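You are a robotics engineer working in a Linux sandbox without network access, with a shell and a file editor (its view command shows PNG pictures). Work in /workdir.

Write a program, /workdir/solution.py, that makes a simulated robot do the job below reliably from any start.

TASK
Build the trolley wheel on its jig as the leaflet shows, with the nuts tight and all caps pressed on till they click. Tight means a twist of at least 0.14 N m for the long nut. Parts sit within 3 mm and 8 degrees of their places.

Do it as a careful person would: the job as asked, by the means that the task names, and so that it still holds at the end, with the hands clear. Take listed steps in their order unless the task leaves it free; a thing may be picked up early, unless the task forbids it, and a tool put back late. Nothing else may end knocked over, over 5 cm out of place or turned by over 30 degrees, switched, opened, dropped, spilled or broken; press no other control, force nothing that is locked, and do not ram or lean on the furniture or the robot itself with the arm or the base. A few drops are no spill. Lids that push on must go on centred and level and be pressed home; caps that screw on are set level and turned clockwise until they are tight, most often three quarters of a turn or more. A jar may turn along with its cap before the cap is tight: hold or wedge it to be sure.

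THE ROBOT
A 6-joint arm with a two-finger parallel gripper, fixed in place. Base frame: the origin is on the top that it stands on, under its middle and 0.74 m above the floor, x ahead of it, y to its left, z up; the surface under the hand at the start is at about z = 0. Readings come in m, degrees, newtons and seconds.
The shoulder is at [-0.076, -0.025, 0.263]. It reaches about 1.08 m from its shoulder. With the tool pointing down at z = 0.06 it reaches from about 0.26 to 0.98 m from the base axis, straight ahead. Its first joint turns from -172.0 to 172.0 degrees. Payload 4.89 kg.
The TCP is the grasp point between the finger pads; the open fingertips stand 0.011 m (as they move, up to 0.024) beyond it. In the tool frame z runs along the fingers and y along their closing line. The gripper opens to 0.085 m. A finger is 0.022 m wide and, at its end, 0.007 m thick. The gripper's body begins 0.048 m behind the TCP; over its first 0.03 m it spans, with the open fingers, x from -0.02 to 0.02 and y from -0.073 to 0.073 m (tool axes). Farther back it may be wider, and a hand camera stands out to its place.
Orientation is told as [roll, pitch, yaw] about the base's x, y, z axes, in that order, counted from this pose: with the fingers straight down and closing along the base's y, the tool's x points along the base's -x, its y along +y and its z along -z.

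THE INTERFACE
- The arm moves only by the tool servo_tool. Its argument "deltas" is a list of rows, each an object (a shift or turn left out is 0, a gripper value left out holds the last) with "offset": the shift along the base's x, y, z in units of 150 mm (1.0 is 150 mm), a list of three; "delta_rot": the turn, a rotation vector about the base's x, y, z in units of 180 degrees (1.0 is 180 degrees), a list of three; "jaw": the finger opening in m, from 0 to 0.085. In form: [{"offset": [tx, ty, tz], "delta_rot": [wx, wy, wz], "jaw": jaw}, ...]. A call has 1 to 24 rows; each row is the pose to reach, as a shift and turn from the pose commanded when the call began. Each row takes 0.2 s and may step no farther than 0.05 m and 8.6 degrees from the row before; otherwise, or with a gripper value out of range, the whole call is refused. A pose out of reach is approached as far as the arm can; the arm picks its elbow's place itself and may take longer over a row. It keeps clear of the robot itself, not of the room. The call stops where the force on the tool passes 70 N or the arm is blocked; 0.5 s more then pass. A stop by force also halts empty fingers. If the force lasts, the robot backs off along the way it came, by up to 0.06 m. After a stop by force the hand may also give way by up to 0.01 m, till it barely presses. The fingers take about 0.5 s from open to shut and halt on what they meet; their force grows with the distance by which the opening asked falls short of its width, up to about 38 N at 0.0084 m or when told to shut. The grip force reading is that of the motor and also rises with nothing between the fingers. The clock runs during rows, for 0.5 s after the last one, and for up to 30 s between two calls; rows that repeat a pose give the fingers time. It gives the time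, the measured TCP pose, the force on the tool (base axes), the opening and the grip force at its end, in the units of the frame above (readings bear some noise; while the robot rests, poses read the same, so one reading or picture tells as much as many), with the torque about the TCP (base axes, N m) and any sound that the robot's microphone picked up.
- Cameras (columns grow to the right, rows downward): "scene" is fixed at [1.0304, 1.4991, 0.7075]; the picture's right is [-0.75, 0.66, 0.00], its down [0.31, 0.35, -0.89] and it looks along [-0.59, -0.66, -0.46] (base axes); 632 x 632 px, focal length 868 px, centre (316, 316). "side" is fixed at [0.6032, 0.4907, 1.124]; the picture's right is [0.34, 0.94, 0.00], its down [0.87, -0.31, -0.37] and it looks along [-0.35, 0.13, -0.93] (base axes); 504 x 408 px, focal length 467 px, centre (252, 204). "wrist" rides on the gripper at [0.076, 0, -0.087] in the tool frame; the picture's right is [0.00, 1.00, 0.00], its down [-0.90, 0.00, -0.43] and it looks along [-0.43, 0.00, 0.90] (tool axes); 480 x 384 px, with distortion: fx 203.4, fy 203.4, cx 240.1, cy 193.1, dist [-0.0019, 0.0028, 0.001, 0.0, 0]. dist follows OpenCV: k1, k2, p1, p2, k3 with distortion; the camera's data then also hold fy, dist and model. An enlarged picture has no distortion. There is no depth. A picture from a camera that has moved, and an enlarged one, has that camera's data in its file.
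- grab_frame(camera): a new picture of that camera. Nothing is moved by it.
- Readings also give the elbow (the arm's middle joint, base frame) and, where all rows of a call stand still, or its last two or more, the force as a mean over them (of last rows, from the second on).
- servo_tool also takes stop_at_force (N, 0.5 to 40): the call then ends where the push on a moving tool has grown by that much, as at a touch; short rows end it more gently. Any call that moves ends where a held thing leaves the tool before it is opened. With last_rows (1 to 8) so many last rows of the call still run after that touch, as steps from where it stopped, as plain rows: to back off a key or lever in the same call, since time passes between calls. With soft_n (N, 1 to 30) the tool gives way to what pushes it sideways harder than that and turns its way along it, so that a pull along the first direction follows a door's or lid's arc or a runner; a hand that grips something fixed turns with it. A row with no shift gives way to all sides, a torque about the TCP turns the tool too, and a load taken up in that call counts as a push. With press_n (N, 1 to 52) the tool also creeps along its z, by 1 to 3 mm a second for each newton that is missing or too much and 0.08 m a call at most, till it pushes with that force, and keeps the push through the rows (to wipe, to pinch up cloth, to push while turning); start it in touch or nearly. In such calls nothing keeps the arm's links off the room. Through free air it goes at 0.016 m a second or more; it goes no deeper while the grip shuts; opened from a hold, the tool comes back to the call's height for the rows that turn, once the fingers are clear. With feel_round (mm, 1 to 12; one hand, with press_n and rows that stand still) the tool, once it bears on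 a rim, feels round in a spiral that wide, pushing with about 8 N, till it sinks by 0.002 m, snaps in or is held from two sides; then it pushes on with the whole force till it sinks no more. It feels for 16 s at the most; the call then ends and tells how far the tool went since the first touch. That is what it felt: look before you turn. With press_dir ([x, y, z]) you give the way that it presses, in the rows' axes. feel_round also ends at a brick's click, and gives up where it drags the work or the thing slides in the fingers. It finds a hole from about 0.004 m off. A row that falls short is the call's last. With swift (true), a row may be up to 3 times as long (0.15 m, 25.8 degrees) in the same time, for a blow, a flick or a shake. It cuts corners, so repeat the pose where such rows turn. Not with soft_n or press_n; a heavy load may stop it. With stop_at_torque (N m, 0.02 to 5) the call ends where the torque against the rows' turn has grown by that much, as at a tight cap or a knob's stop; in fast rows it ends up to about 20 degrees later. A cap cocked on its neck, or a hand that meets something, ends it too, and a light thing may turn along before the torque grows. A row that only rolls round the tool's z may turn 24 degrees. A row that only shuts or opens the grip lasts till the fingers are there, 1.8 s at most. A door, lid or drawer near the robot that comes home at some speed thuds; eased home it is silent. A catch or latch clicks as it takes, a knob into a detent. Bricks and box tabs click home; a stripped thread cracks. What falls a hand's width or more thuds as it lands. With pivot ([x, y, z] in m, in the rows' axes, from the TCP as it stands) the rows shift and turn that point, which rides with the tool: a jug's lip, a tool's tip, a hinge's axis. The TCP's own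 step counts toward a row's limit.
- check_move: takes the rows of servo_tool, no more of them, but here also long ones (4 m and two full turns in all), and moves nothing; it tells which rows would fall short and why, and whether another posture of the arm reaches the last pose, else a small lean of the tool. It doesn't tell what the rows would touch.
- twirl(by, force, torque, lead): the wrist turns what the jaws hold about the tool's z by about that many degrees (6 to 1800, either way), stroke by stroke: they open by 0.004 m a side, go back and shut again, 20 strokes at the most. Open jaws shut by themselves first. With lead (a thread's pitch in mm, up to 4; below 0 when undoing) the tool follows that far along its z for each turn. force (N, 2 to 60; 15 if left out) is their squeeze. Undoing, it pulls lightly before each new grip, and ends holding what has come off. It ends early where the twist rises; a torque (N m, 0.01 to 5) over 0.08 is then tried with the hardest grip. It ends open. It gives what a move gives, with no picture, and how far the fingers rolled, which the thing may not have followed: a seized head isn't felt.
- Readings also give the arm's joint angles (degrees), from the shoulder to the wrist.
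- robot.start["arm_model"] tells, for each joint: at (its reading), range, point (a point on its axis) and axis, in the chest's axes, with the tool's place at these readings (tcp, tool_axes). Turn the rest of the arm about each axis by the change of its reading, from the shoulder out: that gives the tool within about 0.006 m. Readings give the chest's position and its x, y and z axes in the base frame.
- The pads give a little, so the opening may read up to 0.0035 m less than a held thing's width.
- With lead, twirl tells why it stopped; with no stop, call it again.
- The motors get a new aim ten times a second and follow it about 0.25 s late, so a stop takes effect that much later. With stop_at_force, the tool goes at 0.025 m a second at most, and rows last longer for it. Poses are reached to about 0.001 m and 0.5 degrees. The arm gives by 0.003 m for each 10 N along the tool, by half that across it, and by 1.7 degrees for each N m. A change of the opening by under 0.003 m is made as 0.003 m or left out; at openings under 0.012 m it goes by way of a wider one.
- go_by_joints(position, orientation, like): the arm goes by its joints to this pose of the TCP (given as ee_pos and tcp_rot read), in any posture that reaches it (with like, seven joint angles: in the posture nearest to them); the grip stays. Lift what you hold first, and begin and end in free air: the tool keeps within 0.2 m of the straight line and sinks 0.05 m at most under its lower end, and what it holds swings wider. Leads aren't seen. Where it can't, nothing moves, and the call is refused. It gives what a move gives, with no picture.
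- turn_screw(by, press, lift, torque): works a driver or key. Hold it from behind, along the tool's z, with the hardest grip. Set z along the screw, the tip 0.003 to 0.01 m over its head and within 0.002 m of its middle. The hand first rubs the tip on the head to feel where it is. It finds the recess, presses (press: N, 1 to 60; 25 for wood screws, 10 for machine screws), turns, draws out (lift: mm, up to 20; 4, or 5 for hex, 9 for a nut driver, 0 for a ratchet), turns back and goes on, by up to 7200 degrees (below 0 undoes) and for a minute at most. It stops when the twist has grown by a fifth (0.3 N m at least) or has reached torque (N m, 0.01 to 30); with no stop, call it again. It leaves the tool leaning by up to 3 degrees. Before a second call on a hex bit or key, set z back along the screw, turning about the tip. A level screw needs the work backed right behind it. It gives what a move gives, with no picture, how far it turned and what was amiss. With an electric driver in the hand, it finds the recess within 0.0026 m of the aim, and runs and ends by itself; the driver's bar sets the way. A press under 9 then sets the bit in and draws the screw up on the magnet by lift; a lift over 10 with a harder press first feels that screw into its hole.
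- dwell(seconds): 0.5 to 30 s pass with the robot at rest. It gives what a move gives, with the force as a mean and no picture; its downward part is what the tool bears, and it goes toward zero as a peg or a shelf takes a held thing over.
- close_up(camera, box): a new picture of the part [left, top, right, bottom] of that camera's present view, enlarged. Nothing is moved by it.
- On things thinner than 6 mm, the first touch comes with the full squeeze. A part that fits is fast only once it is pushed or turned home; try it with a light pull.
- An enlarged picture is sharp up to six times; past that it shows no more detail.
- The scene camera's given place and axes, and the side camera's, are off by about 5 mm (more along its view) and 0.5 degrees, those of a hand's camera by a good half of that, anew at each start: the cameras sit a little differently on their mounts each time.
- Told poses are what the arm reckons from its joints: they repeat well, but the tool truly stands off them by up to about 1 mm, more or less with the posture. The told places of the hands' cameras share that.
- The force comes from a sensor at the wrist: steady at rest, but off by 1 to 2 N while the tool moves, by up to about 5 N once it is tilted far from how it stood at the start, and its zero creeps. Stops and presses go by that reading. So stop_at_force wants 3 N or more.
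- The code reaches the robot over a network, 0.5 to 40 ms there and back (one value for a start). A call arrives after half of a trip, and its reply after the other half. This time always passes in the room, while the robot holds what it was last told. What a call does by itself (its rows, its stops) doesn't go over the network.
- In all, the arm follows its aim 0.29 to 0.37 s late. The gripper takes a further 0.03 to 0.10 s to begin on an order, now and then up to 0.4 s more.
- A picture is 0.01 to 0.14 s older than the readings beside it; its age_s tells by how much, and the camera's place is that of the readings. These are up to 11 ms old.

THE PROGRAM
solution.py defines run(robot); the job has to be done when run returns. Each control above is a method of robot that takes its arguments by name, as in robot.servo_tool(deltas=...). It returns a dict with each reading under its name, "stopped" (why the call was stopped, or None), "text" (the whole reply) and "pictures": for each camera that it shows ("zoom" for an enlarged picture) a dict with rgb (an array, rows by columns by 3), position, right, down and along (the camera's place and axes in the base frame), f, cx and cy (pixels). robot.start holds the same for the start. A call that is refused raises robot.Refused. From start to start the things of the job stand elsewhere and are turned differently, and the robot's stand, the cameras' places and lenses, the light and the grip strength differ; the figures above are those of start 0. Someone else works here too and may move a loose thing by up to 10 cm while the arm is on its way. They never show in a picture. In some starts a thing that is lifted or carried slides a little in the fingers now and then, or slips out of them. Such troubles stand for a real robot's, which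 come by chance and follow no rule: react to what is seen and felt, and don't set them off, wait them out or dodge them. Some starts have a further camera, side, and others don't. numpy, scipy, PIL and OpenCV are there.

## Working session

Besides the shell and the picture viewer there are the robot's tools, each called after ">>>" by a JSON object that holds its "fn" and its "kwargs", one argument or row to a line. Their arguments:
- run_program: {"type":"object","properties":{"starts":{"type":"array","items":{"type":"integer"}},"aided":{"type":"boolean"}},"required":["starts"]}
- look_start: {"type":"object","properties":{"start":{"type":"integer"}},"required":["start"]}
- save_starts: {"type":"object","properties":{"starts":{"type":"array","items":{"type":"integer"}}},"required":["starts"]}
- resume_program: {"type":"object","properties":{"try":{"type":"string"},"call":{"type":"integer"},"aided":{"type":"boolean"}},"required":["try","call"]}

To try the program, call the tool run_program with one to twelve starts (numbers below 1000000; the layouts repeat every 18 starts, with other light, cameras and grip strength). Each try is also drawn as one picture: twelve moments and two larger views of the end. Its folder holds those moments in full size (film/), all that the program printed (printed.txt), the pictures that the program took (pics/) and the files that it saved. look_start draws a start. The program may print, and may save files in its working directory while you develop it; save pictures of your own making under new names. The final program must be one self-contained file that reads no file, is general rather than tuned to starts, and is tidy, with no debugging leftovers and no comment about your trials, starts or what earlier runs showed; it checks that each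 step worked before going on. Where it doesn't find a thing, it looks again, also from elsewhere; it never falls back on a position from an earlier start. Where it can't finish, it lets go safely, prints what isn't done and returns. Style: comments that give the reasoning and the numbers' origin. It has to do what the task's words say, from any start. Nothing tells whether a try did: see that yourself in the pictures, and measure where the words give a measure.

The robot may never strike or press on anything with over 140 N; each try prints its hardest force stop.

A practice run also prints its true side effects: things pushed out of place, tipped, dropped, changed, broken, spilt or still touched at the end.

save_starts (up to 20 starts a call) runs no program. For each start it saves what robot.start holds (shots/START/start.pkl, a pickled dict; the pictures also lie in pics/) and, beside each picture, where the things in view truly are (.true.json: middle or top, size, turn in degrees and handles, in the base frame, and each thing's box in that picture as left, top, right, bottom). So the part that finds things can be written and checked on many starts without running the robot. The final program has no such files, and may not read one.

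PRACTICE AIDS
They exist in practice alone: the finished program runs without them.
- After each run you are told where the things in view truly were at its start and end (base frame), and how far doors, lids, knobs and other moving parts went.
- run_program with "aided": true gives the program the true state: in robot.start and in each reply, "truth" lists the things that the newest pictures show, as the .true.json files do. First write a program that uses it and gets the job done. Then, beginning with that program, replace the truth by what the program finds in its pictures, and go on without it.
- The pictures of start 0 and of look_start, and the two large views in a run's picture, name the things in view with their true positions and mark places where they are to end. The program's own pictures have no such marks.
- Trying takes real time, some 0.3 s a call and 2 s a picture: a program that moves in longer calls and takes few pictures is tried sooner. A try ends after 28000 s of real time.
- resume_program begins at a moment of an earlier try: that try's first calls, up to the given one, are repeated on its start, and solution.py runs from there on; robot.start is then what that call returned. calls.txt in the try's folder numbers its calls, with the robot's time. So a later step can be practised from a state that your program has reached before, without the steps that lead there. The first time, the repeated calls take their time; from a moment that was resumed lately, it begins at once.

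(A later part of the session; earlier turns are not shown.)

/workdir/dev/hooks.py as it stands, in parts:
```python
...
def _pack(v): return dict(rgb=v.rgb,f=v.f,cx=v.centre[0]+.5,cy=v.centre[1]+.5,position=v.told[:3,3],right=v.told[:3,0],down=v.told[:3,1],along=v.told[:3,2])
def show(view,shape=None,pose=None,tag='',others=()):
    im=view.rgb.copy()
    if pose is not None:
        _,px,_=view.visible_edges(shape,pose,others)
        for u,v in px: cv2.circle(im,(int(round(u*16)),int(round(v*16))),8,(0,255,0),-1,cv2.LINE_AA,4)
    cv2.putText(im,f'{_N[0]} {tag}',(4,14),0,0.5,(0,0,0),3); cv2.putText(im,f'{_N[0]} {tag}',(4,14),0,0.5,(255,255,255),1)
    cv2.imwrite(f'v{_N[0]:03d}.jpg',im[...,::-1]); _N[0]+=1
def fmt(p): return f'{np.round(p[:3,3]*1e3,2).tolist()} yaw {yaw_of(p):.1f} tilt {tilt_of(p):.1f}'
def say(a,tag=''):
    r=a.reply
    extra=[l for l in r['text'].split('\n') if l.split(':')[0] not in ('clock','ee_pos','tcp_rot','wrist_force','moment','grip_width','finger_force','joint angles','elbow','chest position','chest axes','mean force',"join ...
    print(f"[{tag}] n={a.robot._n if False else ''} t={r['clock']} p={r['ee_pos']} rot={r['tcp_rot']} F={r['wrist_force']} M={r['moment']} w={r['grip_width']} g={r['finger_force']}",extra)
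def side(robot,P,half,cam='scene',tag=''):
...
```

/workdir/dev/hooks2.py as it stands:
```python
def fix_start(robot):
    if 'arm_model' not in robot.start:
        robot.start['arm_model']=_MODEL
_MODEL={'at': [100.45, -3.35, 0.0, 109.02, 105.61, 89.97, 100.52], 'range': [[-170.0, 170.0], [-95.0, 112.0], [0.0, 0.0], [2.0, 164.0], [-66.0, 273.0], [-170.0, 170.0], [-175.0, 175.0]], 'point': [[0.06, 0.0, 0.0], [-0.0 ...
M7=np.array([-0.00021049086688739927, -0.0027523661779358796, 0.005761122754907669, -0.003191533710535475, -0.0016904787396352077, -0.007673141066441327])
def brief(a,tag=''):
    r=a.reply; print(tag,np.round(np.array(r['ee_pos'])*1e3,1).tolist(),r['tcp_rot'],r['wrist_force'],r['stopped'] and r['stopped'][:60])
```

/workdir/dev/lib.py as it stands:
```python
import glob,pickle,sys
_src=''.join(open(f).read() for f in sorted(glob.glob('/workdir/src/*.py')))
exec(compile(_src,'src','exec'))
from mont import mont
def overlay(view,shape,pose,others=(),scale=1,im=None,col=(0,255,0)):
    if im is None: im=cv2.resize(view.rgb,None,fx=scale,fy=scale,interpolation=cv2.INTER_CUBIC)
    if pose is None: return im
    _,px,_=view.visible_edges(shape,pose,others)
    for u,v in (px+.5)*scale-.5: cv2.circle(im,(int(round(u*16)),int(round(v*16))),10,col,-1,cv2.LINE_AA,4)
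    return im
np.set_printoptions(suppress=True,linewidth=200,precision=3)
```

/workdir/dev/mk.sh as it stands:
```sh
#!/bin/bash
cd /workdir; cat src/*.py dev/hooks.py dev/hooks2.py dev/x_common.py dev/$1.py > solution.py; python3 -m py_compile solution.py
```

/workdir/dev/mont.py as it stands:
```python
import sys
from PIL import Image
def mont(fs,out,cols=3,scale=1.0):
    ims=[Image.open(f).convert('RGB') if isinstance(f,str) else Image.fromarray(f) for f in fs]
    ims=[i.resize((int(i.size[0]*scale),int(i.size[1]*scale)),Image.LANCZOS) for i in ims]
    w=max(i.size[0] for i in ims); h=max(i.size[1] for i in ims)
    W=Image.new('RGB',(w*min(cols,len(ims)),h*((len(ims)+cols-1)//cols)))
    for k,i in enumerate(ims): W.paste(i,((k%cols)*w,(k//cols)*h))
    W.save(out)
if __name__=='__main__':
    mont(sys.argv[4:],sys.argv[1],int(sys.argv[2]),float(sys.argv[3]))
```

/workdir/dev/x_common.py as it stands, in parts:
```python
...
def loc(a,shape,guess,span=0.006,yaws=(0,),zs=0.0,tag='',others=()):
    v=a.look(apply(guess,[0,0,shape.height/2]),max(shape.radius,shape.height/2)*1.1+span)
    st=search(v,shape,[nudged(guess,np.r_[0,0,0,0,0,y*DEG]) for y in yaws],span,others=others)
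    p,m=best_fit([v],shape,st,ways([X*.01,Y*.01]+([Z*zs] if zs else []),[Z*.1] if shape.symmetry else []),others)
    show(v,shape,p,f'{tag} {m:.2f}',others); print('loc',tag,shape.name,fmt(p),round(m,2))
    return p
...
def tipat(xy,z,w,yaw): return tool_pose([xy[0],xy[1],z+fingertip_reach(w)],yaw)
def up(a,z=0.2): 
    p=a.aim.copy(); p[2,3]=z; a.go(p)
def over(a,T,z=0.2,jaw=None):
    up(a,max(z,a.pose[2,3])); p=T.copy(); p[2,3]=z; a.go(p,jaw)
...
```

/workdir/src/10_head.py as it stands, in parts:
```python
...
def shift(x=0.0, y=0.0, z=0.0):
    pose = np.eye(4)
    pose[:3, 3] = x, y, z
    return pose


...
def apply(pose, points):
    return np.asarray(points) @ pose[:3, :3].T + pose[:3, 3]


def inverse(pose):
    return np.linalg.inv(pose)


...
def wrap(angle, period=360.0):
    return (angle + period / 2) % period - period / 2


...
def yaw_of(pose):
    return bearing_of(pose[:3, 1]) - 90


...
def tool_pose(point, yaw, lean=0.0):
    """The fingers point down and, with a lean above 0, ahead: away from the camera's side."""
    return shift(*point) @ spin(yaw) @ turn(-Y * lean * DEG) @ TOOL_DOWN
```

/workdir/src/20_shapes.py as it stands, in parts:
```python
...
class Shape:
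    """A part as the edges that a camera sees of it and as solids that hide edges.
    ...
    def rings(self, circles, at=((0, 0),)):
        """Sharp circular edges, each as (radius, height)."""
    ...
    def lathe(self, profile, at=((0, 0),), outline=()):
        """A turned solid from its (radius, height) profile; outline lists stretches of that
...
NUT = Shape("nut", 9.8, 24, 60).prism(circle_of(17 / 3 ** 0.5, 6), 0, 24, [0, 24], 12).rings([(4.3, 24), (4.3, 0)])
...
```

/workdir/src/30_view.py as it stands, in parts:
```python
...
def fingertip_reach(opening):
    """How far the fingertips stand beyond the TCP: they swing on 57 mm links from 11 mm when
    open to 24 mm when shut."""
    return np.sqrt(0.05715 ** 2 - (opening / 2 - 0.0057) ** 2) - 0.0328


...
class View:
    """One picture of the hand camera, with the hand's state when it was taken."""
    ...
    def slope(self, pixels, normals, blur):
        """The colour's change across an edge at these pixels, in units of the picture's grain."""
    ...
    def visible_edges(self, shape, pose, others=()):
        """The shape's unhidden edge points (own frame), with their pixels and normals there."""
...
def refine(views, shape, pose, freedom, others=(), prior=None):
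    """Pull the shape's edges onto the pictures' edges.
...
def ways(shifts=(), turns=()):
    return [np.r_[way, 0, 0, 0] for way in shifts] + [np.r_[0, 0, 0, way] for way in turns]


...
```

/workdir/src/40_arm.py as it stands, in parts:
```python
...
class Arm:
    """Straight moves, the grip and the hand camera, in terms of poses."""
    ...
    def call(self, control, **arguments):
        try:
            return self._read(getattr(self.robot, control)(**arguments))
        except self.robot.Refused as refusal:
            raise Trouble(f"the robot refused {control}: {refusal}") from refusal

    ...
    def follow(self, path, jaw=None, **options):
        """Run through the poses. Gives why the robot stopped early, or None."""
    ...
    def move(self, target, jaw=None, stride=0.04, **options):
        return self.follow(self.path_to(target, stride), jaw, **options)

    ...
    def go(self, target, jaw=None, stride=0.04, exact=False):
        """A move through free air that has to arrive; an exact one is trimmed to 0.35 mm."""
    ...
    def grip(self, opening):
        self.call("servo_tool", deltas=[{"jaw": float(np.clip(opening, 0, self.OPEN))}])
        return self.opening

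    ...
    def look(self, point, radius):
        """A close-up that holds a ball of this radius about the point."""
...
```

View /workdir/tmp/m.png

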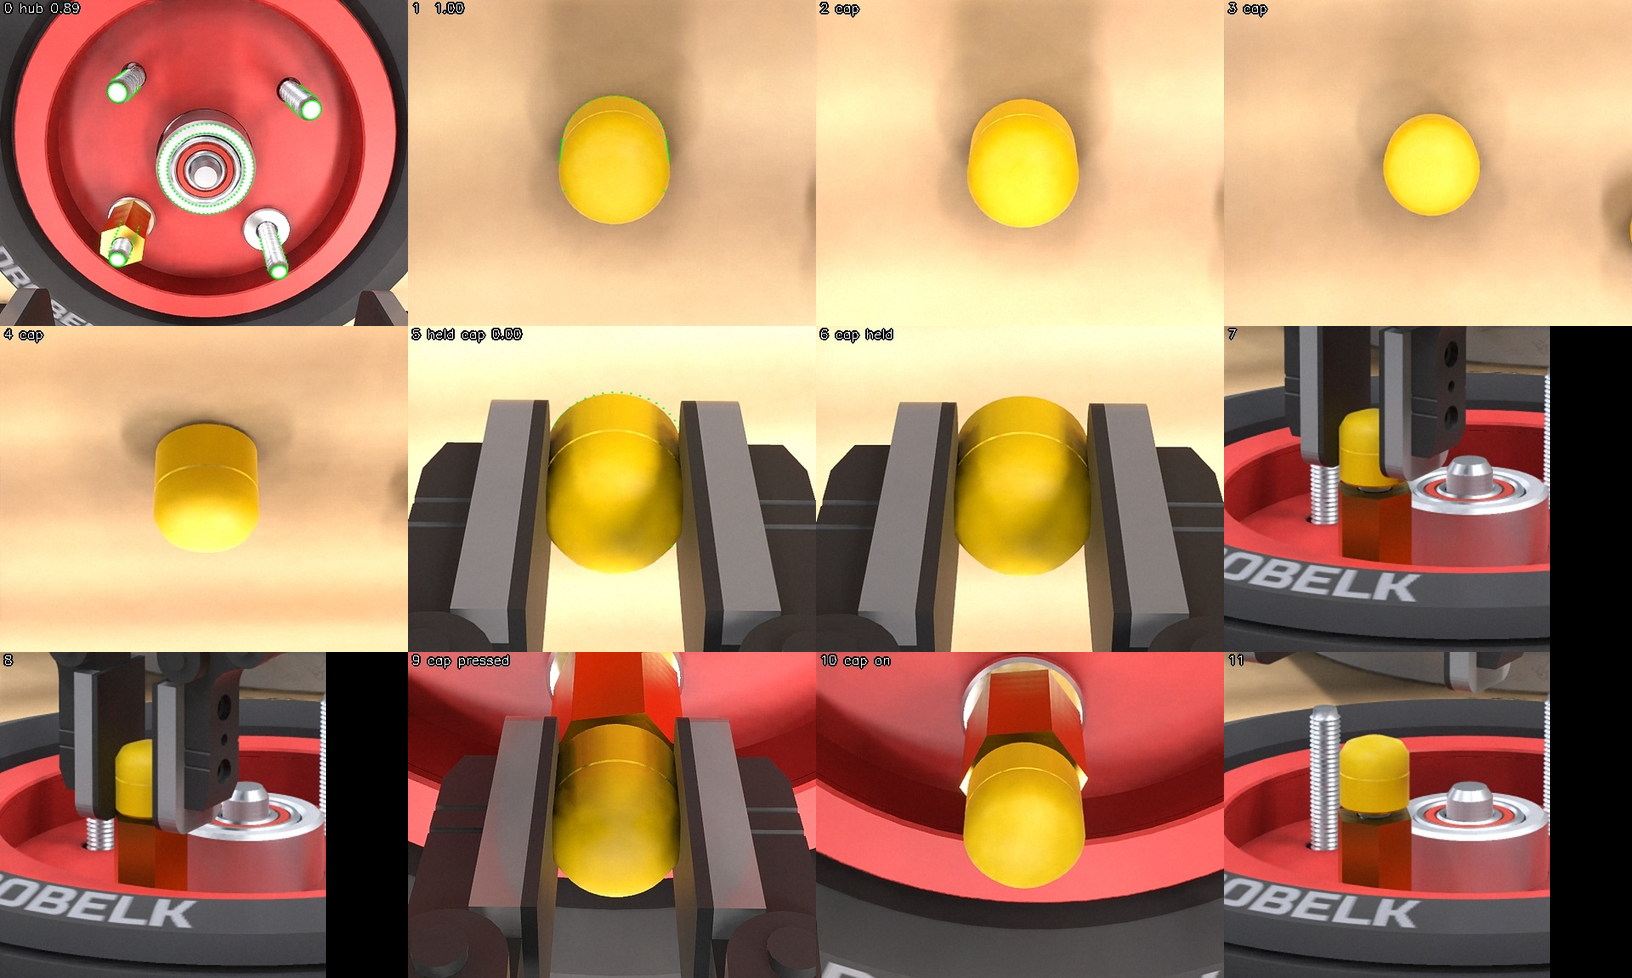

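```bash
cd /workdir && tail -24 runs/019_start7/calls.txt | paste - - - - ; cat > dev/exp13.py <<'E'
def run(robot):
    fix_start(robot); a=Arm(robot); a.mount=M7; J=np.array([0.20014,0.50046,0]); S=np.array([0.23361,0.52862,0.10663])
    say(a,'start'); a.grip(0.027); side(robot,S,0.03); up(a,0.16); a.go(tipat(S,0.122,0,42),jaw=0.0,exact=True); T=a.aim; say(a,'above')
    for k in range(1,13):
        s=a.follow([shift(0,0,-0.002*k)@T]*3); r=a.reply
        print(k,'tip',round((a.pose[2,3]-fingertip_reach(a.opening))*1e3,2),r.get('mean force'),r['grip_width'],r['finger_force'],s,repr(r.get('heard')))
        a.aim=shift(0,0,-0.002*k)@T
        if s or r['wrist_force'][2]>45: break
    side(robot,S,0.03); a.move(T); say(a,'back'); side(robot,S,0.03)
E
dev/mk.sh exp13
```

```text
578 807.6 s servo_tool	579 808.7 s servo_tool	580 810.0 s servo_tool	581 811.4 s servo_tool
582 811.5 s grab_frame	583 811.5 s close_up	584 812.8 s servo_tool	585 814.1 s servo_tool
586 815.4 s servo_tool	587 816.6 s servo_tool	588 817.9 s servo_tool	589 819.2 s servo_tool
590 820.5 s servo_tool	591 821.8 s servo_tool	592 823.1 s servo_tool	593 824.4 s servo_tool
594 824.4 s close_up	595 824.4 s close_up	596 825.3 s servo_tool	597 826.4 s servo_tool
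598 827.3 s servo_tool	599 828.9 s servo_tool	600 828.9 s close_up	601 828.9 s close_up
```

>>> {"fn": "resume_program", "kwargs": {
  "try": "019_start7",
  "call": 583
}}

```text
start 7: the program ran to its end; ended at 836 s after 25 calls; force stops 0; side effects: none; picture: runs/020_start7/film.png
truly, at the start (base frame, m): studded hub middle [0.097, 0.606, 0.031], turned 168.0 degrees; sealed bearing middle [0.082, 0.458, 0.004], turned 37.0 degrees; sealed bearing middle [0.347, 0.583, 0.004], turned -163.0 degrees; spacer tube middle [0.395, 0.354, 0.009], turned 157.0 degrees; rim half middle [0.128, 0.915, 0.009], turned 101.0 degrees; rim half middle [0.336, 0.933, 0.009], turned 116.0 degrees; solid tyre middle [0.119, 0.233, 0.025], turned 91.0 degrees; flat washer middle [0.367, 0.653, 0.019], turned 90.0 degrees; flat washer middle [0.319, 0.653, 0.019], turned 90.0 degrees; flat washer middle [0.271, 0.653, 0.019], turned 90.0 degrees; flat washer middle [0.223, 0.653, 0.019], turned 90.0 degrees; long nut middle [0.339, 0.786, 0.009], turned -83.0 degrees; stud cap middle [0.147, 0.717, 0.009], turned -82.0 degrees; long nut middle [0.317, 0.349, 0.009], turned -19.0 degrees; stud cap middle [0.276, 0.577, 0.009], turned -153.0 degrees; long nut middle [0.345, 0.453, 0.009], turned -91.0 degrees
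truly, at the end (base frame, m): studded hub middle [0.2, 0.5, 0.077], turned 85.0 degrees; sealed bearing middle [0.2, 0.5, 0.082], turned -158.0 degrees; rim half middle [0.2, 0.499, 0.076], turned 85.0 degrees; solid tyre middle [0.201, 0.499, 0.067], turned 87.0 degrees; flat washer middle [0.234, 0.529, 0.071], turned 36.0 degrees; flat washer middle [0.172, 0.534, 0.072], turned 129.0 degrees; flat washer middle [0.271, 0.653, 0.019], turned 90.0 degrees; flat washer middle [0.223, 0.653, 0.019], turned 90.0 degrees; long nut middle [0.339, 0.786, 0.009], turned -83.0 degrees; stud cap middle [0.234, 0.529, 0.107], turned -130.0 degrees; long nut middle [0.317, 0.349, 0.009], turned -19.0 degrees; stud cap middle [0.276, 0.577, 0.009], turned -153.0 degrees; long nut middle [0.234, 0.529, 0.085], turned -70.0 degrees; stud cap middle [0.078, 0.411, 0.009], turned 27.0 degrees; long nut middle [0.345, 0.51, 0.009], turned 153.0 degrees; stud cap middle [0.101, 0.73, 0.009], turned 83.0 degrees
[start] n= t=811.5 p=[0.2333, 0.5284, 0.1274] rot=[0.1, -0.1, 42.2] F=[0.1, 0.5, -0.8] M=[-0.06, 0.0, 0.0] w=0.0167 g=40.9 ['11.62 times; it has an f, cx and cy of its own']
[above] n= t=819.6 p=[0.2333, 0.5285, 0.1461] rot=[-0.4, 0.1, 42.1] F=[0.3, -0.2, -1.8] M=[-0.02, 0.05, 0.0] w=0.0 g=33.1 []
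1 tip 119.93 [0.2, -0.04, -2.11] 0.0 33.0 None None
2 tip 117.83 [0.54, -0.4, -2.32] 0.0 32.6 None None
3 tip 116.03 [0.37, -0.01, -1.05] 0.0 31.1 None None
4 tip 115.93 [0.03, -0.44, 2.92] 0.0 30.7 None None
5 tip 115.83 [-0.85, -1.74, 7.77] 0.0 30.4 None None
6 tip 116.03 [-1.46, -2.98, 12.6] 0.0 30.7 None None
7 tip 115.93 [-1.4, -2.08, 17.07] 0.0 30.5 None None
8 tip 114.73 [-2.9, -4.88, 20.38] 0.0 30.8 None 'snap'
9 tip 114.63 [-2.84, -4.05, 24.61] 0.0 30.9 None None
10 tip 114.63 [-3.32, -4.96, 29.37] 0.0 30.6 None None
11 tip 114.53 [-3.88, -6.11, 33.97] 0.0 31.0 None None
12 tip 114.53 [-4.49, -7.43, 38.99] 0.0 31.1 None None
[back] n= t=836.0 p=[0.2332, 0.5284, 0.1452] rot=[-0.4, 0.1, 42.1] F=[0.9, 0.3, -2.7] M=[-0.09, 0.14, 0.0] w=0.0 g=33.3 []
```

```bash
cd /workdir && cat > dev/exp14.py <<'E'
def run(robot):
    fix_start(robot); a=Arm(robot); a.mount=M7; J=np.array([0.20014,0.50046,0]); L=[]
    def keep(v,tag): L.append(dict(tag=tag,pic=_pack(v),tool=v.tool,w=v.opening)); pickle.dump(L,open('log.pkl','wb')); show(v,tag=tag); return v
    xy=(0.244,0.399); c=np.array([*xy,0.012])
    over(a,tool_pose([xy[0],xy[1]+0.02,0.1],90),0.18,0.085); a.go(tool_pose([xy[0],xy[1]+0.02,0.1],90)); keep(a.look(c,0.032),'hubcap')
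    a.go(tool_pose([xy[0]+0.0,xy[1],0.09],180,25)); keep(a.look(c,0.032),'hubcap')
    a.go(tool_pose([xy[0]+0.0,xy[1],0.06],180,35)); keep(a.look(c,0.032),'hubcap')
    a.go(tool_pose([xy[0],xy[1],0.1],180)); keep(a.look(c,0.032),'hubcap')
    p=shift(*xy,0); T=tipat(xy,0.004,0.046,180); a.go(shift(0,0,0.04)@T,jaw=0.06,exact=True); a.move(T,stop_at_force=8); a.grip(0); say(a,'grip'); rel=inverse(a.pose)@p
    up(a,0.18); keep(a.look(apply(a.pose@rel,[0,0,0.012]),0.032),'hubcap held')
    T=tool_pose([0,0,0],90); T=shift(*(J+[0,0,0.099]-(T@rel)[:3,3]))@T
    over(a,T,0.18); a.go(T,exact=True); s=a.move(shift(0,0,-0.03)@T,stop_at_force=4); say(a,'down'); print(fmt(a.pose@rel)); side(robot,J+[0,0,0.09],0.05)
    a.grip(a.opening+0.008); up(a,0.16); side(robot,J+[0,0,0.09],0.05); a.go(tipat(J,0.113,0,90),jaw=0.0,exact=True); a.move(shift(0,0,-0.02)@a.aim,stop_at_force=4); T=a.aim; say(a,'above')
    for k in range(1,13):
        s=a.follow([shift(0,0,-0.002*k)@T]*3); r=a.reply
        print(k,'tip',round((a.pose[2,3]-fingertip_reach(a.opening))*1e3,2),r.get('mean force'),r['grip_width'],r['finger_force'],s,repr(r.get('heard')))
        a.aim=shift(0,0,-0.002*k)@T
        if s or r['wrist_force'][2]>52: break
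    a.move(shift(0,0,0.02)@T); say(a,'back'); side(robot,J+[0,0,0.09],0.05); up(a,0.16); a.go(tool_pose(J+[0,0.0,0.16],90),jaw=0.085); keep(a.look(J+[0,0,0.09],0.032),'hubcap on')
E
dev/mk.sh exp14
```

```text
(no output)
```

>>> {"fn": "resume_program", "kwargs": {
  "try": "013_start7",
  "call": 225
}}

```text
start 7: the program ran to its end; ended at 317 s after 54 calls; force stops 0; side effects: none; picture: runs/021_start7/film.png
truly, at the start (base frame, m): studded hub middle [0.097, 0.606, 0.031], turned 168.0 degrees; sealed bearing middle [0.082, 0.458, 0.004], turned 37.0 degrees; sealed bearing middle [0.347, 0.583, 0.004], turned -163.0 degrees; spacer tube middle [0.395, 0.354, 0.009], turned 157.0 degrees; rim half middle [0.128, 0.915, 0.009], turned 101.0 degrees; rim half middle [0.336, 0.933, 0.009], turned 116.0 degrees; solid tyre middle [0.119, 0.233, 0.025], turned 91.0 degrees; flat washer middle [0.367, 0.653, 0.019], turned 90.0 degrees; flat washer middle [0.319, 0.653, 0.019], turned 90.0 degrees; flat washer middle [0.271, 0.653, 0.019], turned 90.0 degrees; flat washer middle [0.223, 0.653, 0.019], turned 90.0 degrees; long nut middle [0.339, 0.786, 0.009], turned -83.0 degrees; stud cap middle [0.147, 0.717, 0.009], turned -82.0 degrees; long nut middle [0.317, 0.349, 0.009], turned -19.0 degrees; stud cap middle [0.276, 0.577, 0.009], turned -153.0 degrees; long nut middle [0.345, 0.453, 0.009], turned -91.0 degrees
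truly, at the end (base frame, m): studded hub middle [0.2, 0.5, 0.077], turned 90.0 degrees; sealed bearing middle [0.2, 0.5, 0.056], turned -53.0 degrees; sealed bearing middle [0.2, 0.5, 0.082], turned -165.0 degrees; spacer tube middle [0.2, 0.5, 0.069], turned 157.0 degrees; rim half middle [0.128, 0.915, 0.009], turned 101.0 degrees; rim half middle [0.336, 0.933, 0.009], turned 116.0 degrees; solid tyre middle [0.119, 0.233, 0.025], turned 91.0 degrees; flat washer middle [0.367, 0.653, 0.019], turned 90.0 degrees; flat washer middle [0.319, 0.653, 0.019], turned 90.0 degrees; flat washer middle [0.271, 0.653, 0.019], turned 90.0 degrees; flat washer middle [0.223, 0.653, 0.019], turned 90.0 degrees; long nut middle [0.339, 0.786, 0.009], turned -83.0 degrees; stud cap middle [0.147, 0.717, 0.009], turned -82.0 degrees; long nut middle [0.317, 0.349, 0.009], turned -19.0 degrees; stud cap middle [0.276, 0.577, 0.009], turned -153.0 degrees; long nut middle [0.345, 0.453, 0.009], turned -91.0 degrees
[grip] n= t=277.1 p=[0.2441, 0.3993, 0.038] rot=[-0.1, -0.2, 179.8] F=[0.5, 0.1, 2.4] M=[-0.03, 0.11, 0.01] w=0.0467 g=40.5 []
[down] n= t=289.6 p=[0.2006, 0.5007, 0.1174] rot=[0.0, -0.3, 89.7] F=[0.5, 0.3, 0.2] M=[0.03, 0.08, 0.02] w=0.0467 g=40.5 ["stopped in row 1: the force on the tool changed by as much as was asked; the commanded pose now lies on the row's line, as far along as the tool got"]
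[200.23, 500.87, 79.4] yaw -90.1 tilt 0.1
[above] n= t=300.0 p=[0.2007, 0.5011, 0.1273] rot=[0.0, 0.3, 90.2] F=[0.6, 0.5, 0.1] M=[-0.04, 0.09, 0.03] w=0.0 g=31.0 ["stopped in row 1: the force on the tool changed by as much as was asked; the commanded pose now lies on the row's line, as far along as the tool got"]
1 tip 103.13 [-0.07, -0.4, 3.8] 0.0 30.3 None None
2 tip 103.03 [-0.24, 0.29, 8.47] 0.0 31.0 None None
3 tip 102.93 [-0.81, -0.41, 13.33] 0.0 30.7 None None
4 tip 101.83 [-2.46, -1.52, 16.69] 0.0 30.5 None 'snap'
5 tip 101.83 [-3.03, -5.35, 22.15] 0.0 30.8 None None
6 tip 101.83 [-3.69, -6.84, 27.25] 0.0 30.9 None None
7 tip 101.73 [-3.7, -5.43, 31.61] 0.0 30.1 None None
8 tip 101.73 [-5.02, -9.2, 37.46] 0.0 30.6 None None
9 tip 101.73 [-5.03, -8.01, 41.84] 0.0 30.6 None None
10 tip 101.73 [-6.31, -11.68, 47.63] 0.0 31.1 None None
11 tip 101.73 [-6.41, -10.55, 52.01] 0.0 31.4 None None
[back] n= t=315.3 p=[0.2003, 0.5003, 0.1472] rot=[0.0, 0.3, 90.2] F=[0.2, 0.1, -2.3] M=[-0.03, 0.04, 0.01] w=0.0 g=33.2 []
```

```bash
cd /workdir && python3 dev/mont.py tmp/m.png 4 0.85 runs/021_start7/v*.jpg runs/020_start7/v00[01].jpg
```

```text
(no output)
```

View /workdir/tmp/m.png

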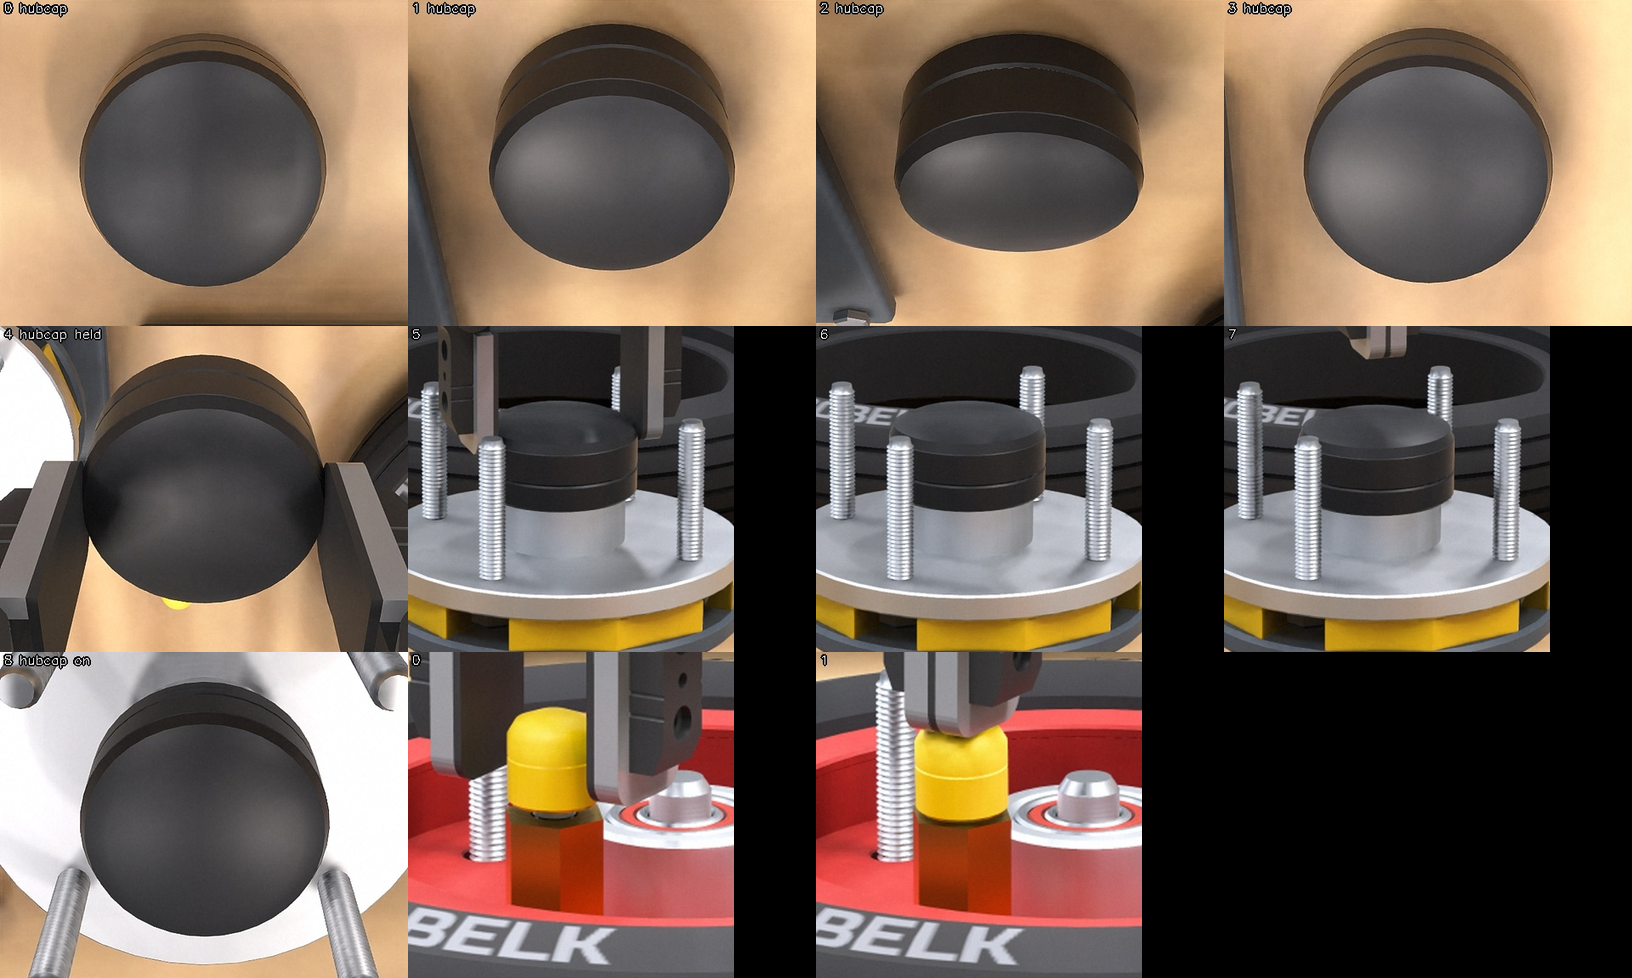

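```bash
cd /workdir && cat > dev/meas3.py <<'E'
from lib import *
M7=np.array([-0.00021049086688739927, -0.0027523661779358796, 0.005761122754907669, -0.003191533710535475, -0.0016904787396352077, -0.007673141066441327])
def views(run,tag): return [View(d['pic'],d['tool'],d['w'],M7) for d in pickle.load(open(f'runs/{run}/log.pkl','rb')) if d['tag']==tag]
def hubcap(q):
    R,z1,r2,z2,H,zs=q
    dome=[(r2*np.cos(t),z2+(H-z2)*np.sin(t)**2) for t in np.linspace(0,np.pi/2,7)]
    return Shape('c',R,H).lathe([(0,0),(R,0),(R,z1),*dome],outline=[(R,1),(R,z1)]).rings([(R,0.3),(R,z1),(r2,z2),(R,zs)])
def studcap(q):
    R,z1,H,zs=q
    side=[(R,0.5)]+[(R*np.cos(t),z1+(H-z1)*np.sin(t)) for t in np.linspace(0,np.pi/2,13)]
    return Shape('c',R,H).lathe([(0,0),(R,0),*side],outline=side).rings([(R,0.3),(R,zs)])
from scipy.optimize import minimize
def fitq(vs,mk,q,xy):
    def score(q):
        s=mk(q); tot=0;n=0
        for v in vs:
            p,m=refine([v],s,shift(*xy,0),ways([X*.001,Y*.001]))
            _,px,nr=v.visible_edges(s,p); sl=v.slope(px[None],nr[None],1.5)[0]; tot+=(sl/(sl+6)).mean()
        return -tot/len(vs)
    r=minimize(score,q,method='Powell',options=dict(maxfev=250,xtol=0.05),bounds=[(a-2,a+2) for a in q]); print(r.x,r.fun,score(q)); return mk(r.x)
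ims=[]
vs=views('021_start7','hubcap'); s=fitq(vs,hubcap,[23.5,18,22,20.3,24,7.5],(0.244,0.399))
for v in vs: p,m=refine([v],s,shift(0.244,0.399,0),ways([X*.01,Y*.01])); print(p[:3,3],m); ims.append(overlay(v,s,p))
vs=views('019_start7','cap'); s=fitq(vs,studcap,[8.5,11.5,17,7.5],(0.147,0.7166))
for v in vs: p,m=refine([v],s,shift(0.147,0.7166,0),ways([X*.01,Y*.01])); print(p[:3,3],m); ims.append(overlay(v,s,p))
ims.append(ims[-1]*0)
cv2.imwrite('tmp/m.png',np.vstack([np.hstack(ims[:4]),np.hstack(ims[4:8])])[...,::-1])
E
time python3 dev/meas3.py
```

```text
[23.765 16.911 22.437 20.196 25.967  8.138] -0.7420577 -0.5703114
[0.244 0.399 0.   ] 0.9245545
[0.244 0.399 0.   ] 0.92783034
[0.244 0.399 0.   ] 0.94442946
[0.245 0.4   0.   ] 0.90823436
[ 8.547 11.721 17.342  8.815] -0.8430597 -0.7900484
[0.147 0.717 0.   ] 0.92399246
[0.147 0.717 0.   ] 1.0
[0.147 0.717 0.   ] 0.9375
real	0m11.501s
user	0m11.469s
sys	0m0.108s
```

View /workdir/tmp/m.png

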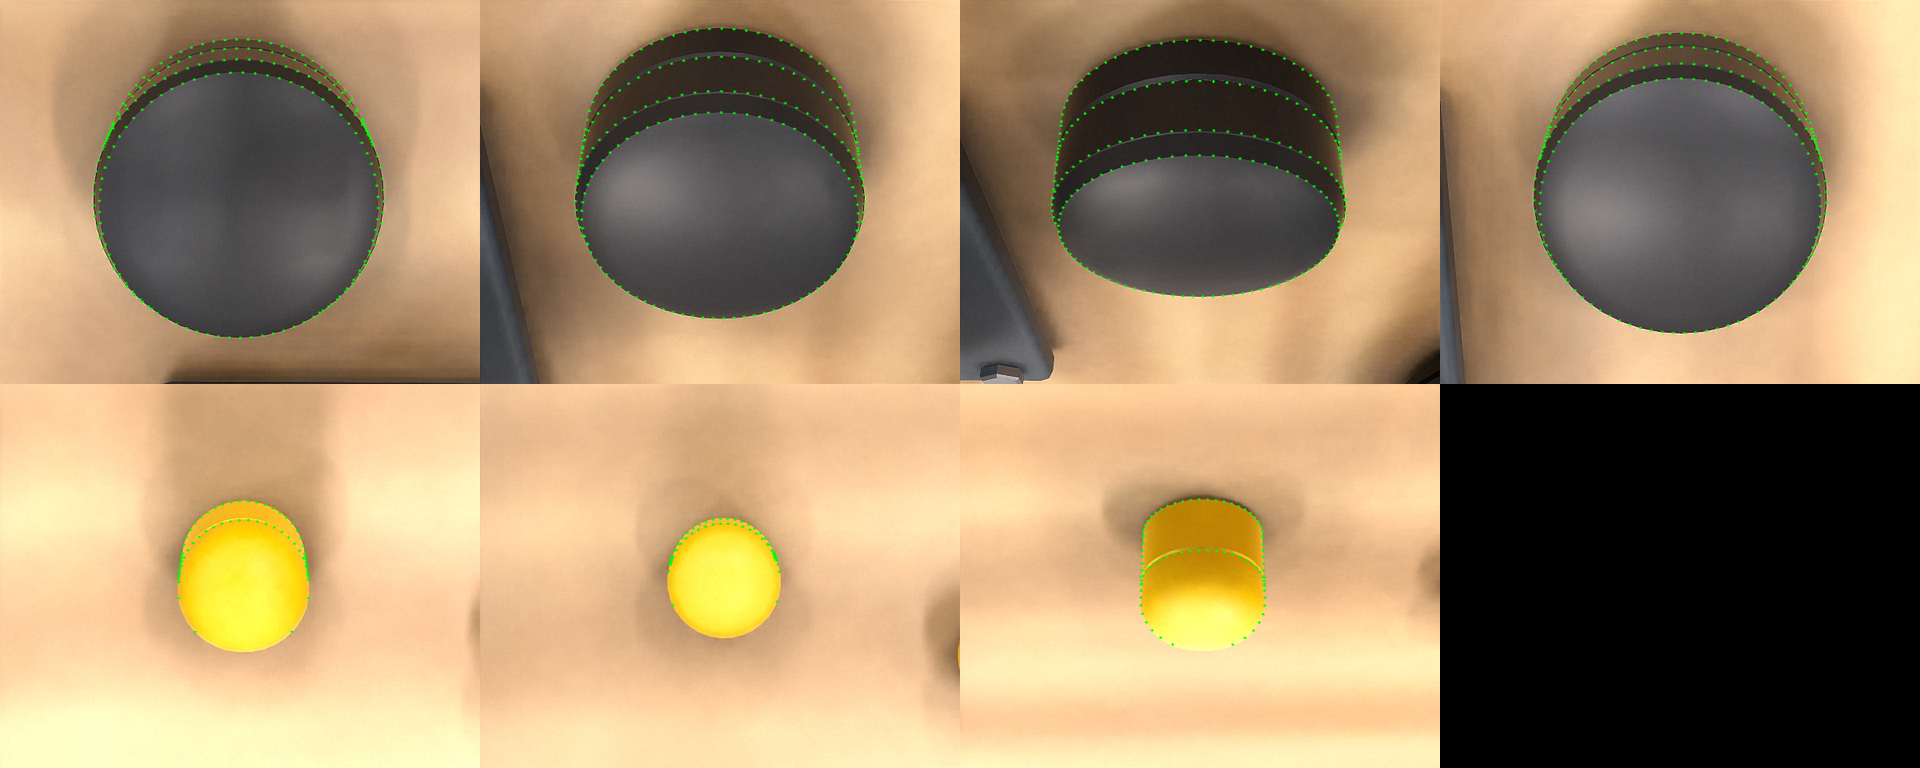

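```bash
cd /workdir && cat > dev/exp15.py <<'E'
def run(robot):
    fix_start(robot); a=Arm(robot); a.mount=M7; J=np.array([0.20014,0.50046,0]); S=np.array([0.23172,0.53119,0.1066])
    skip=('clock','elbow','chest position','chest axes','text','pictures','joint angles')
    for rows in ([{"offset":[0,0,1]},{"offset":[0,4,1]}],[{"offset":[0,0,1]}],[{"offset":[0,0,1]},{"offset":[-1,-2.5,0.5]}],[{"offset":[0,0,1]},{"offset":[0,0,1],"delta_rot":[0,0,0.9]},{"offset":[0,0,1],"delta_rot":[0,0,-0.95]}]):
        print(robot.check_move(deltas=rows))
    for by in (1800,900):
        r=a.call('twirl',by=by,lead=1.25,torque=0.22,force=15); print({k:v for k,v in r.items() if k not in skip}); print(r['text'][-300:].replace('\n',' | '))
    a.aim=a.pose; up(a,0.16); a.go(tool_pose([*S[:2],0.15],45),jaw=0.05)
    p=loc(a,NUT,shift(*S[:2],0.073),span=0.003,yaws=range(0,60,6),zs=0.004,tag='nut'); yaw=100+wrap(yaw_of(p)-100,60)
    T=tipat(S,0.0885,0.017,yaw); a.go(shift(0,0,0.03)@T,jaw=0.027,exact=True); a.move(T,stop_at_force=8); a.call('dwell',seconds=0.5); say(a,'open'); a.grip(0); say(a,'grip')
    for k in range(1,12):
        s=a.follow([tipat(S,0.0885,0.017,yaw-1.5*k)]*2); r=a.reply
        print(k*1.5,round(wrap(yaw-yaw_of(a.pose)),1),r['moment'],r['wrist_force'],r['grip_width'],s,r.get('heard'))
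E
dev/mk.sh exp15
```

```text
(no output)
```

>>> {"fn": "resume_program", "kwargs": {
  "try": "017_start7",
  "call": 482
}}

```text
start 7: the program ran to its end; ended at 699 s after 27 calls; force stops 0; side effects: sw nut2 is still touched; picture: runs/022_start7/film.png
truly, at the start (base frame, m): studded hub middle [0.097, 0.606, 0.031], turned 168.0 degrees; sealed bearing middle [0.082, 0.458, 0.004], turned 37.0 degrees; sealed bearing middle [0.347, 0.583, 0.004], turned -163.0 degrees; spacer tube middle [0.395, 0.354, 0.009], turned 157.0 degrees; rim half middle [0.128, 0.915, 0.009], turned 101.0 degrees; rim half middle [0.336, 0.933, 0.009], turned 116.0 degrees; solid tyre middle [0.119, 0.233, 0.025], turned 91.0 degrees; flat washer middle [0.367, 0.653, 0.019], turned 90.0 degrees; flat washer middle [0.319, 0.653, 0.019], turned 90.0 degrees; flat washer middle [0.271, 0.653, 0.019], turned 90.0 degrees; flat washer middle [0.223, 0.653, 0.019], turned 90.0 degrees; long nut middle [0.339, 0.786, 0.009], turned -83.0 degrees; stud cap middle [0.147, 0.717, 0.009], turned -82.0 degrees; long nut middle [0.317, 0.349, 0.009], turned -19.0 degrees; stud cap middle [0.276, 0.577, 0.009], turned -153.0 degrees; long nut middle [0.345, 0.453, 0.009], turned -91.0 degrees
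truly, at the end (base frame, m): studded hub middle [0.2, 0.5, 0.077], turned 89.0 degrees; sealed bearing middle [0.2, 0.5, 0.082], turned -158.0 degrees; rim half middle [0.201, 0.5, 0.058], turned 89.0 degrees; rim half middle [0.201, 0.5, 0.076], turned 90.0 degrees; solid tyre middle [0.201, 0.499, 0.067], turned 91.0 degrees; flat washer middle [0.232, 0.531, 0.072], turned 44.0 degrees; flat washer middle [0.169, 0.531, 0.072], turned 133.0 degrees; flat washer middle [0.271, 0.653, 0.019], turned 90.0 degrees; flat washer middle [0.223, 0.653, 0.019], turned 90.0 degrees; long nut middle [0.339, 0.786, 0.009], turned -83.0 degrees; stud cap middle [0.147, 0.717, 0.009], turned -82.0 degrees; long nut middle [0.317, 0.349, 0.009], turned -19.0 degrees; stud cap middle [0.276, 0.577, 0.009], turned -153.0 degrees; long nut middle [0.232, 0.531, 0.086], turned 159.0 degrees; long nut middle [0.345, 0.51, 0.009], turned 153.0 degrees; stud cap middle [0.101, 0.73, 0.009], turned 83.0 degrees
 row 3 (row 3: joint 6 at its end (1 is at the shoulder); short by 0.001 m and 8.0 degrees; another posture of the arm reaches the last pose)', 'would fall short': 'row 3 (row 3: joint 6 at its end (1 is at the shoulder); short by 0.001 m and 8.0 degrees; another posture of the arm reaches the last pose)', 'pictures': {}}
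{'stopped': None, 'ee_pos': [0.2318, 0.5314, 0.1161], 'tcp_rot': [0.0, -0.2, -94.0], 'wrist_force': [0.4, 0.2, -1.3], 'mean force': [0.51, 0.22, -1.24], 'moment': [-0.06, 0.07, 0.01], 'grip_width': 0.026, 'finger_force': 0.0, 'fingers rolled': 1040.0, 'strokes': 7}
 -1.24] | moment: [-0.06, 0.07, 0.01] | grip_width: 0.026 | finger_force: 0.0 | joint angles: [58.2, 24.9, 0.0, 112.8, 137.6, 90.1, 152.3] | elbow: [0.1481, 0.156, 0.648] | chest position: [-0.0002, -0.0001, 0.263] | chest axes: [[1.0, 0.0, 0.0], [0.0, 1.0, 0.0], [0.0, 0.0, 1.0]] | fingers rolled: 1040.0 | strokes: 7
{'stopped': None, 'ee_pos': [0.2322, 0.5313, 0.1124], 'tcp_rot': [-0.7, -0.2, -94.4], 'wrist_force': [0.2, -0.6, -1.5], 'mean force': [0.28, -0.48, -1.55], 'moment': [0.06, 0.05, 0.01], 'grip_width': 0.026, 'finger_force': 0.1, 'fingers rolled': 900.0, 'strokes': 6}
, -1.55] | moment: [0.06, 0.05, 0.01] | grip_width: 0.026 | finger_force: 0.1 | joint angles: [57.9, 25.4, 0.0, 112.7, 137.5, 89.5, 152.3] | elbow: [0.1509, 0.1578, 0.647] | chest position: [-0.0002, -0.0001, 0.263] | chest axes: [[1.0, 0.0, 0.0], [0.0, 1.0, 0.0], [0.0, 0.0, 1.0]] | fingers rolled: 900.0 | strokes: 6
loc nut nut [231.63, 530.99, 73.58] yaw 25.7 tilt 0.0 0.9
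[open] n= t=685.5 p=[0.2318, 0.5311, 0.1124] rot=[-0.4, -0.2, 85.8] F=[0.0, 0.5, -1.5] M=[-0.11, 0.02, 0.01] w=0.0272 g=0.0 []
[grip] n= t=686.6 p=[0.2318, 0.5311, 0.1125] rot=[-0.4, -0.2, 85.8] F=[0.2, 0.6, -1.0] M=[-0.11, -0.03, 0.01] w=0.0167 g=40.6 []
1.5 1.4 [-0.11, 0.1, 0.03] [0.6, 0.6, -1.2] 0.0167 None None
3.0 3.0 [-0.07, 0.09, 0.02] [0.6, 0.3, -1.1] 0.0167 None None
4.5 4.6 [-0.09, 0.05, 0.02] [0.3, 0.4, -0.4] 0.0167 None None
6.0 6.0 [-0.06, 0.02, 0.01] [0.2, 0.3, -0.8] 0.0167 None None
7.5 7.6 [-0.02, 0.08, 0.04] [0.4, -0.1, -1.7] 0.0167 None None
9.0 9.2 [-0.02, 0.16, 0.01] [1.0, 0.0, -1.3] 0.0167 None None
10.5 10.6 [0.0, 0.05, 0.04] [0.3, 0.0, -0.7] 0.0167 None None
12.0 12.2 [-0.02, 0.11, 0.04] [0.6, -0.1, -1.9] 0.0167 None None
13.5 13.6 [-0.01, 0.01, 0.04] [-0.1, 0.0, -0.9] 0.0167 None None
15.0 15.1 [0.0, 0.04, 0.03] [0.3, -0.1, -1.5] 0.0167 None None
16.5 16.6 [-0.05, 0.03, 0.04] [0.2, 0.3, -1.3] 0.0167 None None
```

```bash
cd /workdir && head -4 runs/022_start7/printed.txt | cut -c1-500; grep twirl runs/022_start7/calls.txt
```

```text
{'stopped': None, 'text': 'would fall short: row 2 (row 2: joint 3 at its end (1 is at the shoulder); short by 0.26 m and 0.0 degrees; no clear posture reaches the last pose from here)', 'would fall short': 'row 2 (row 2: joint 3 at its end (1 is at the shoulder); short by 0.26 m and 0.0 degrees; no clear posture reaches the last pose from here)', 'pictures': {}}
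{'stopped': None, 'text': 'every row is in reach', 'every row is in reach': '', 'pictures': {}}
{'stopped': None, 'text': "would fall short: row 2 (row 2: the arm would meet the robot's body; short by 0.193 m and 0.0 degrees; no clear posture reaches the last pose from here)", 'would fall short': "row 2 (row 2: the arm would meet the robot's body; short by 0.193 m and 0.0 degrees; no clear posture reaches the last pose from here)", 'pictures': {}}
{'stopped': None, 'text': 'would fall short: row 3 (row 3: joint 6 at its end (1 is at the shoulder); short by 0.001 m and 8.0 degrees; another posture of the arm reaches the last pose)', 'would fall short': 'row 3 (row 3: joint 6 at its end (1 is at the shoulder); short by 0.001 m and 8.0 degrees; another posture of the arm reaches the last pose)', 'pictures': {}}
488 612.6 s twirl
489 672.4 s twirl
```

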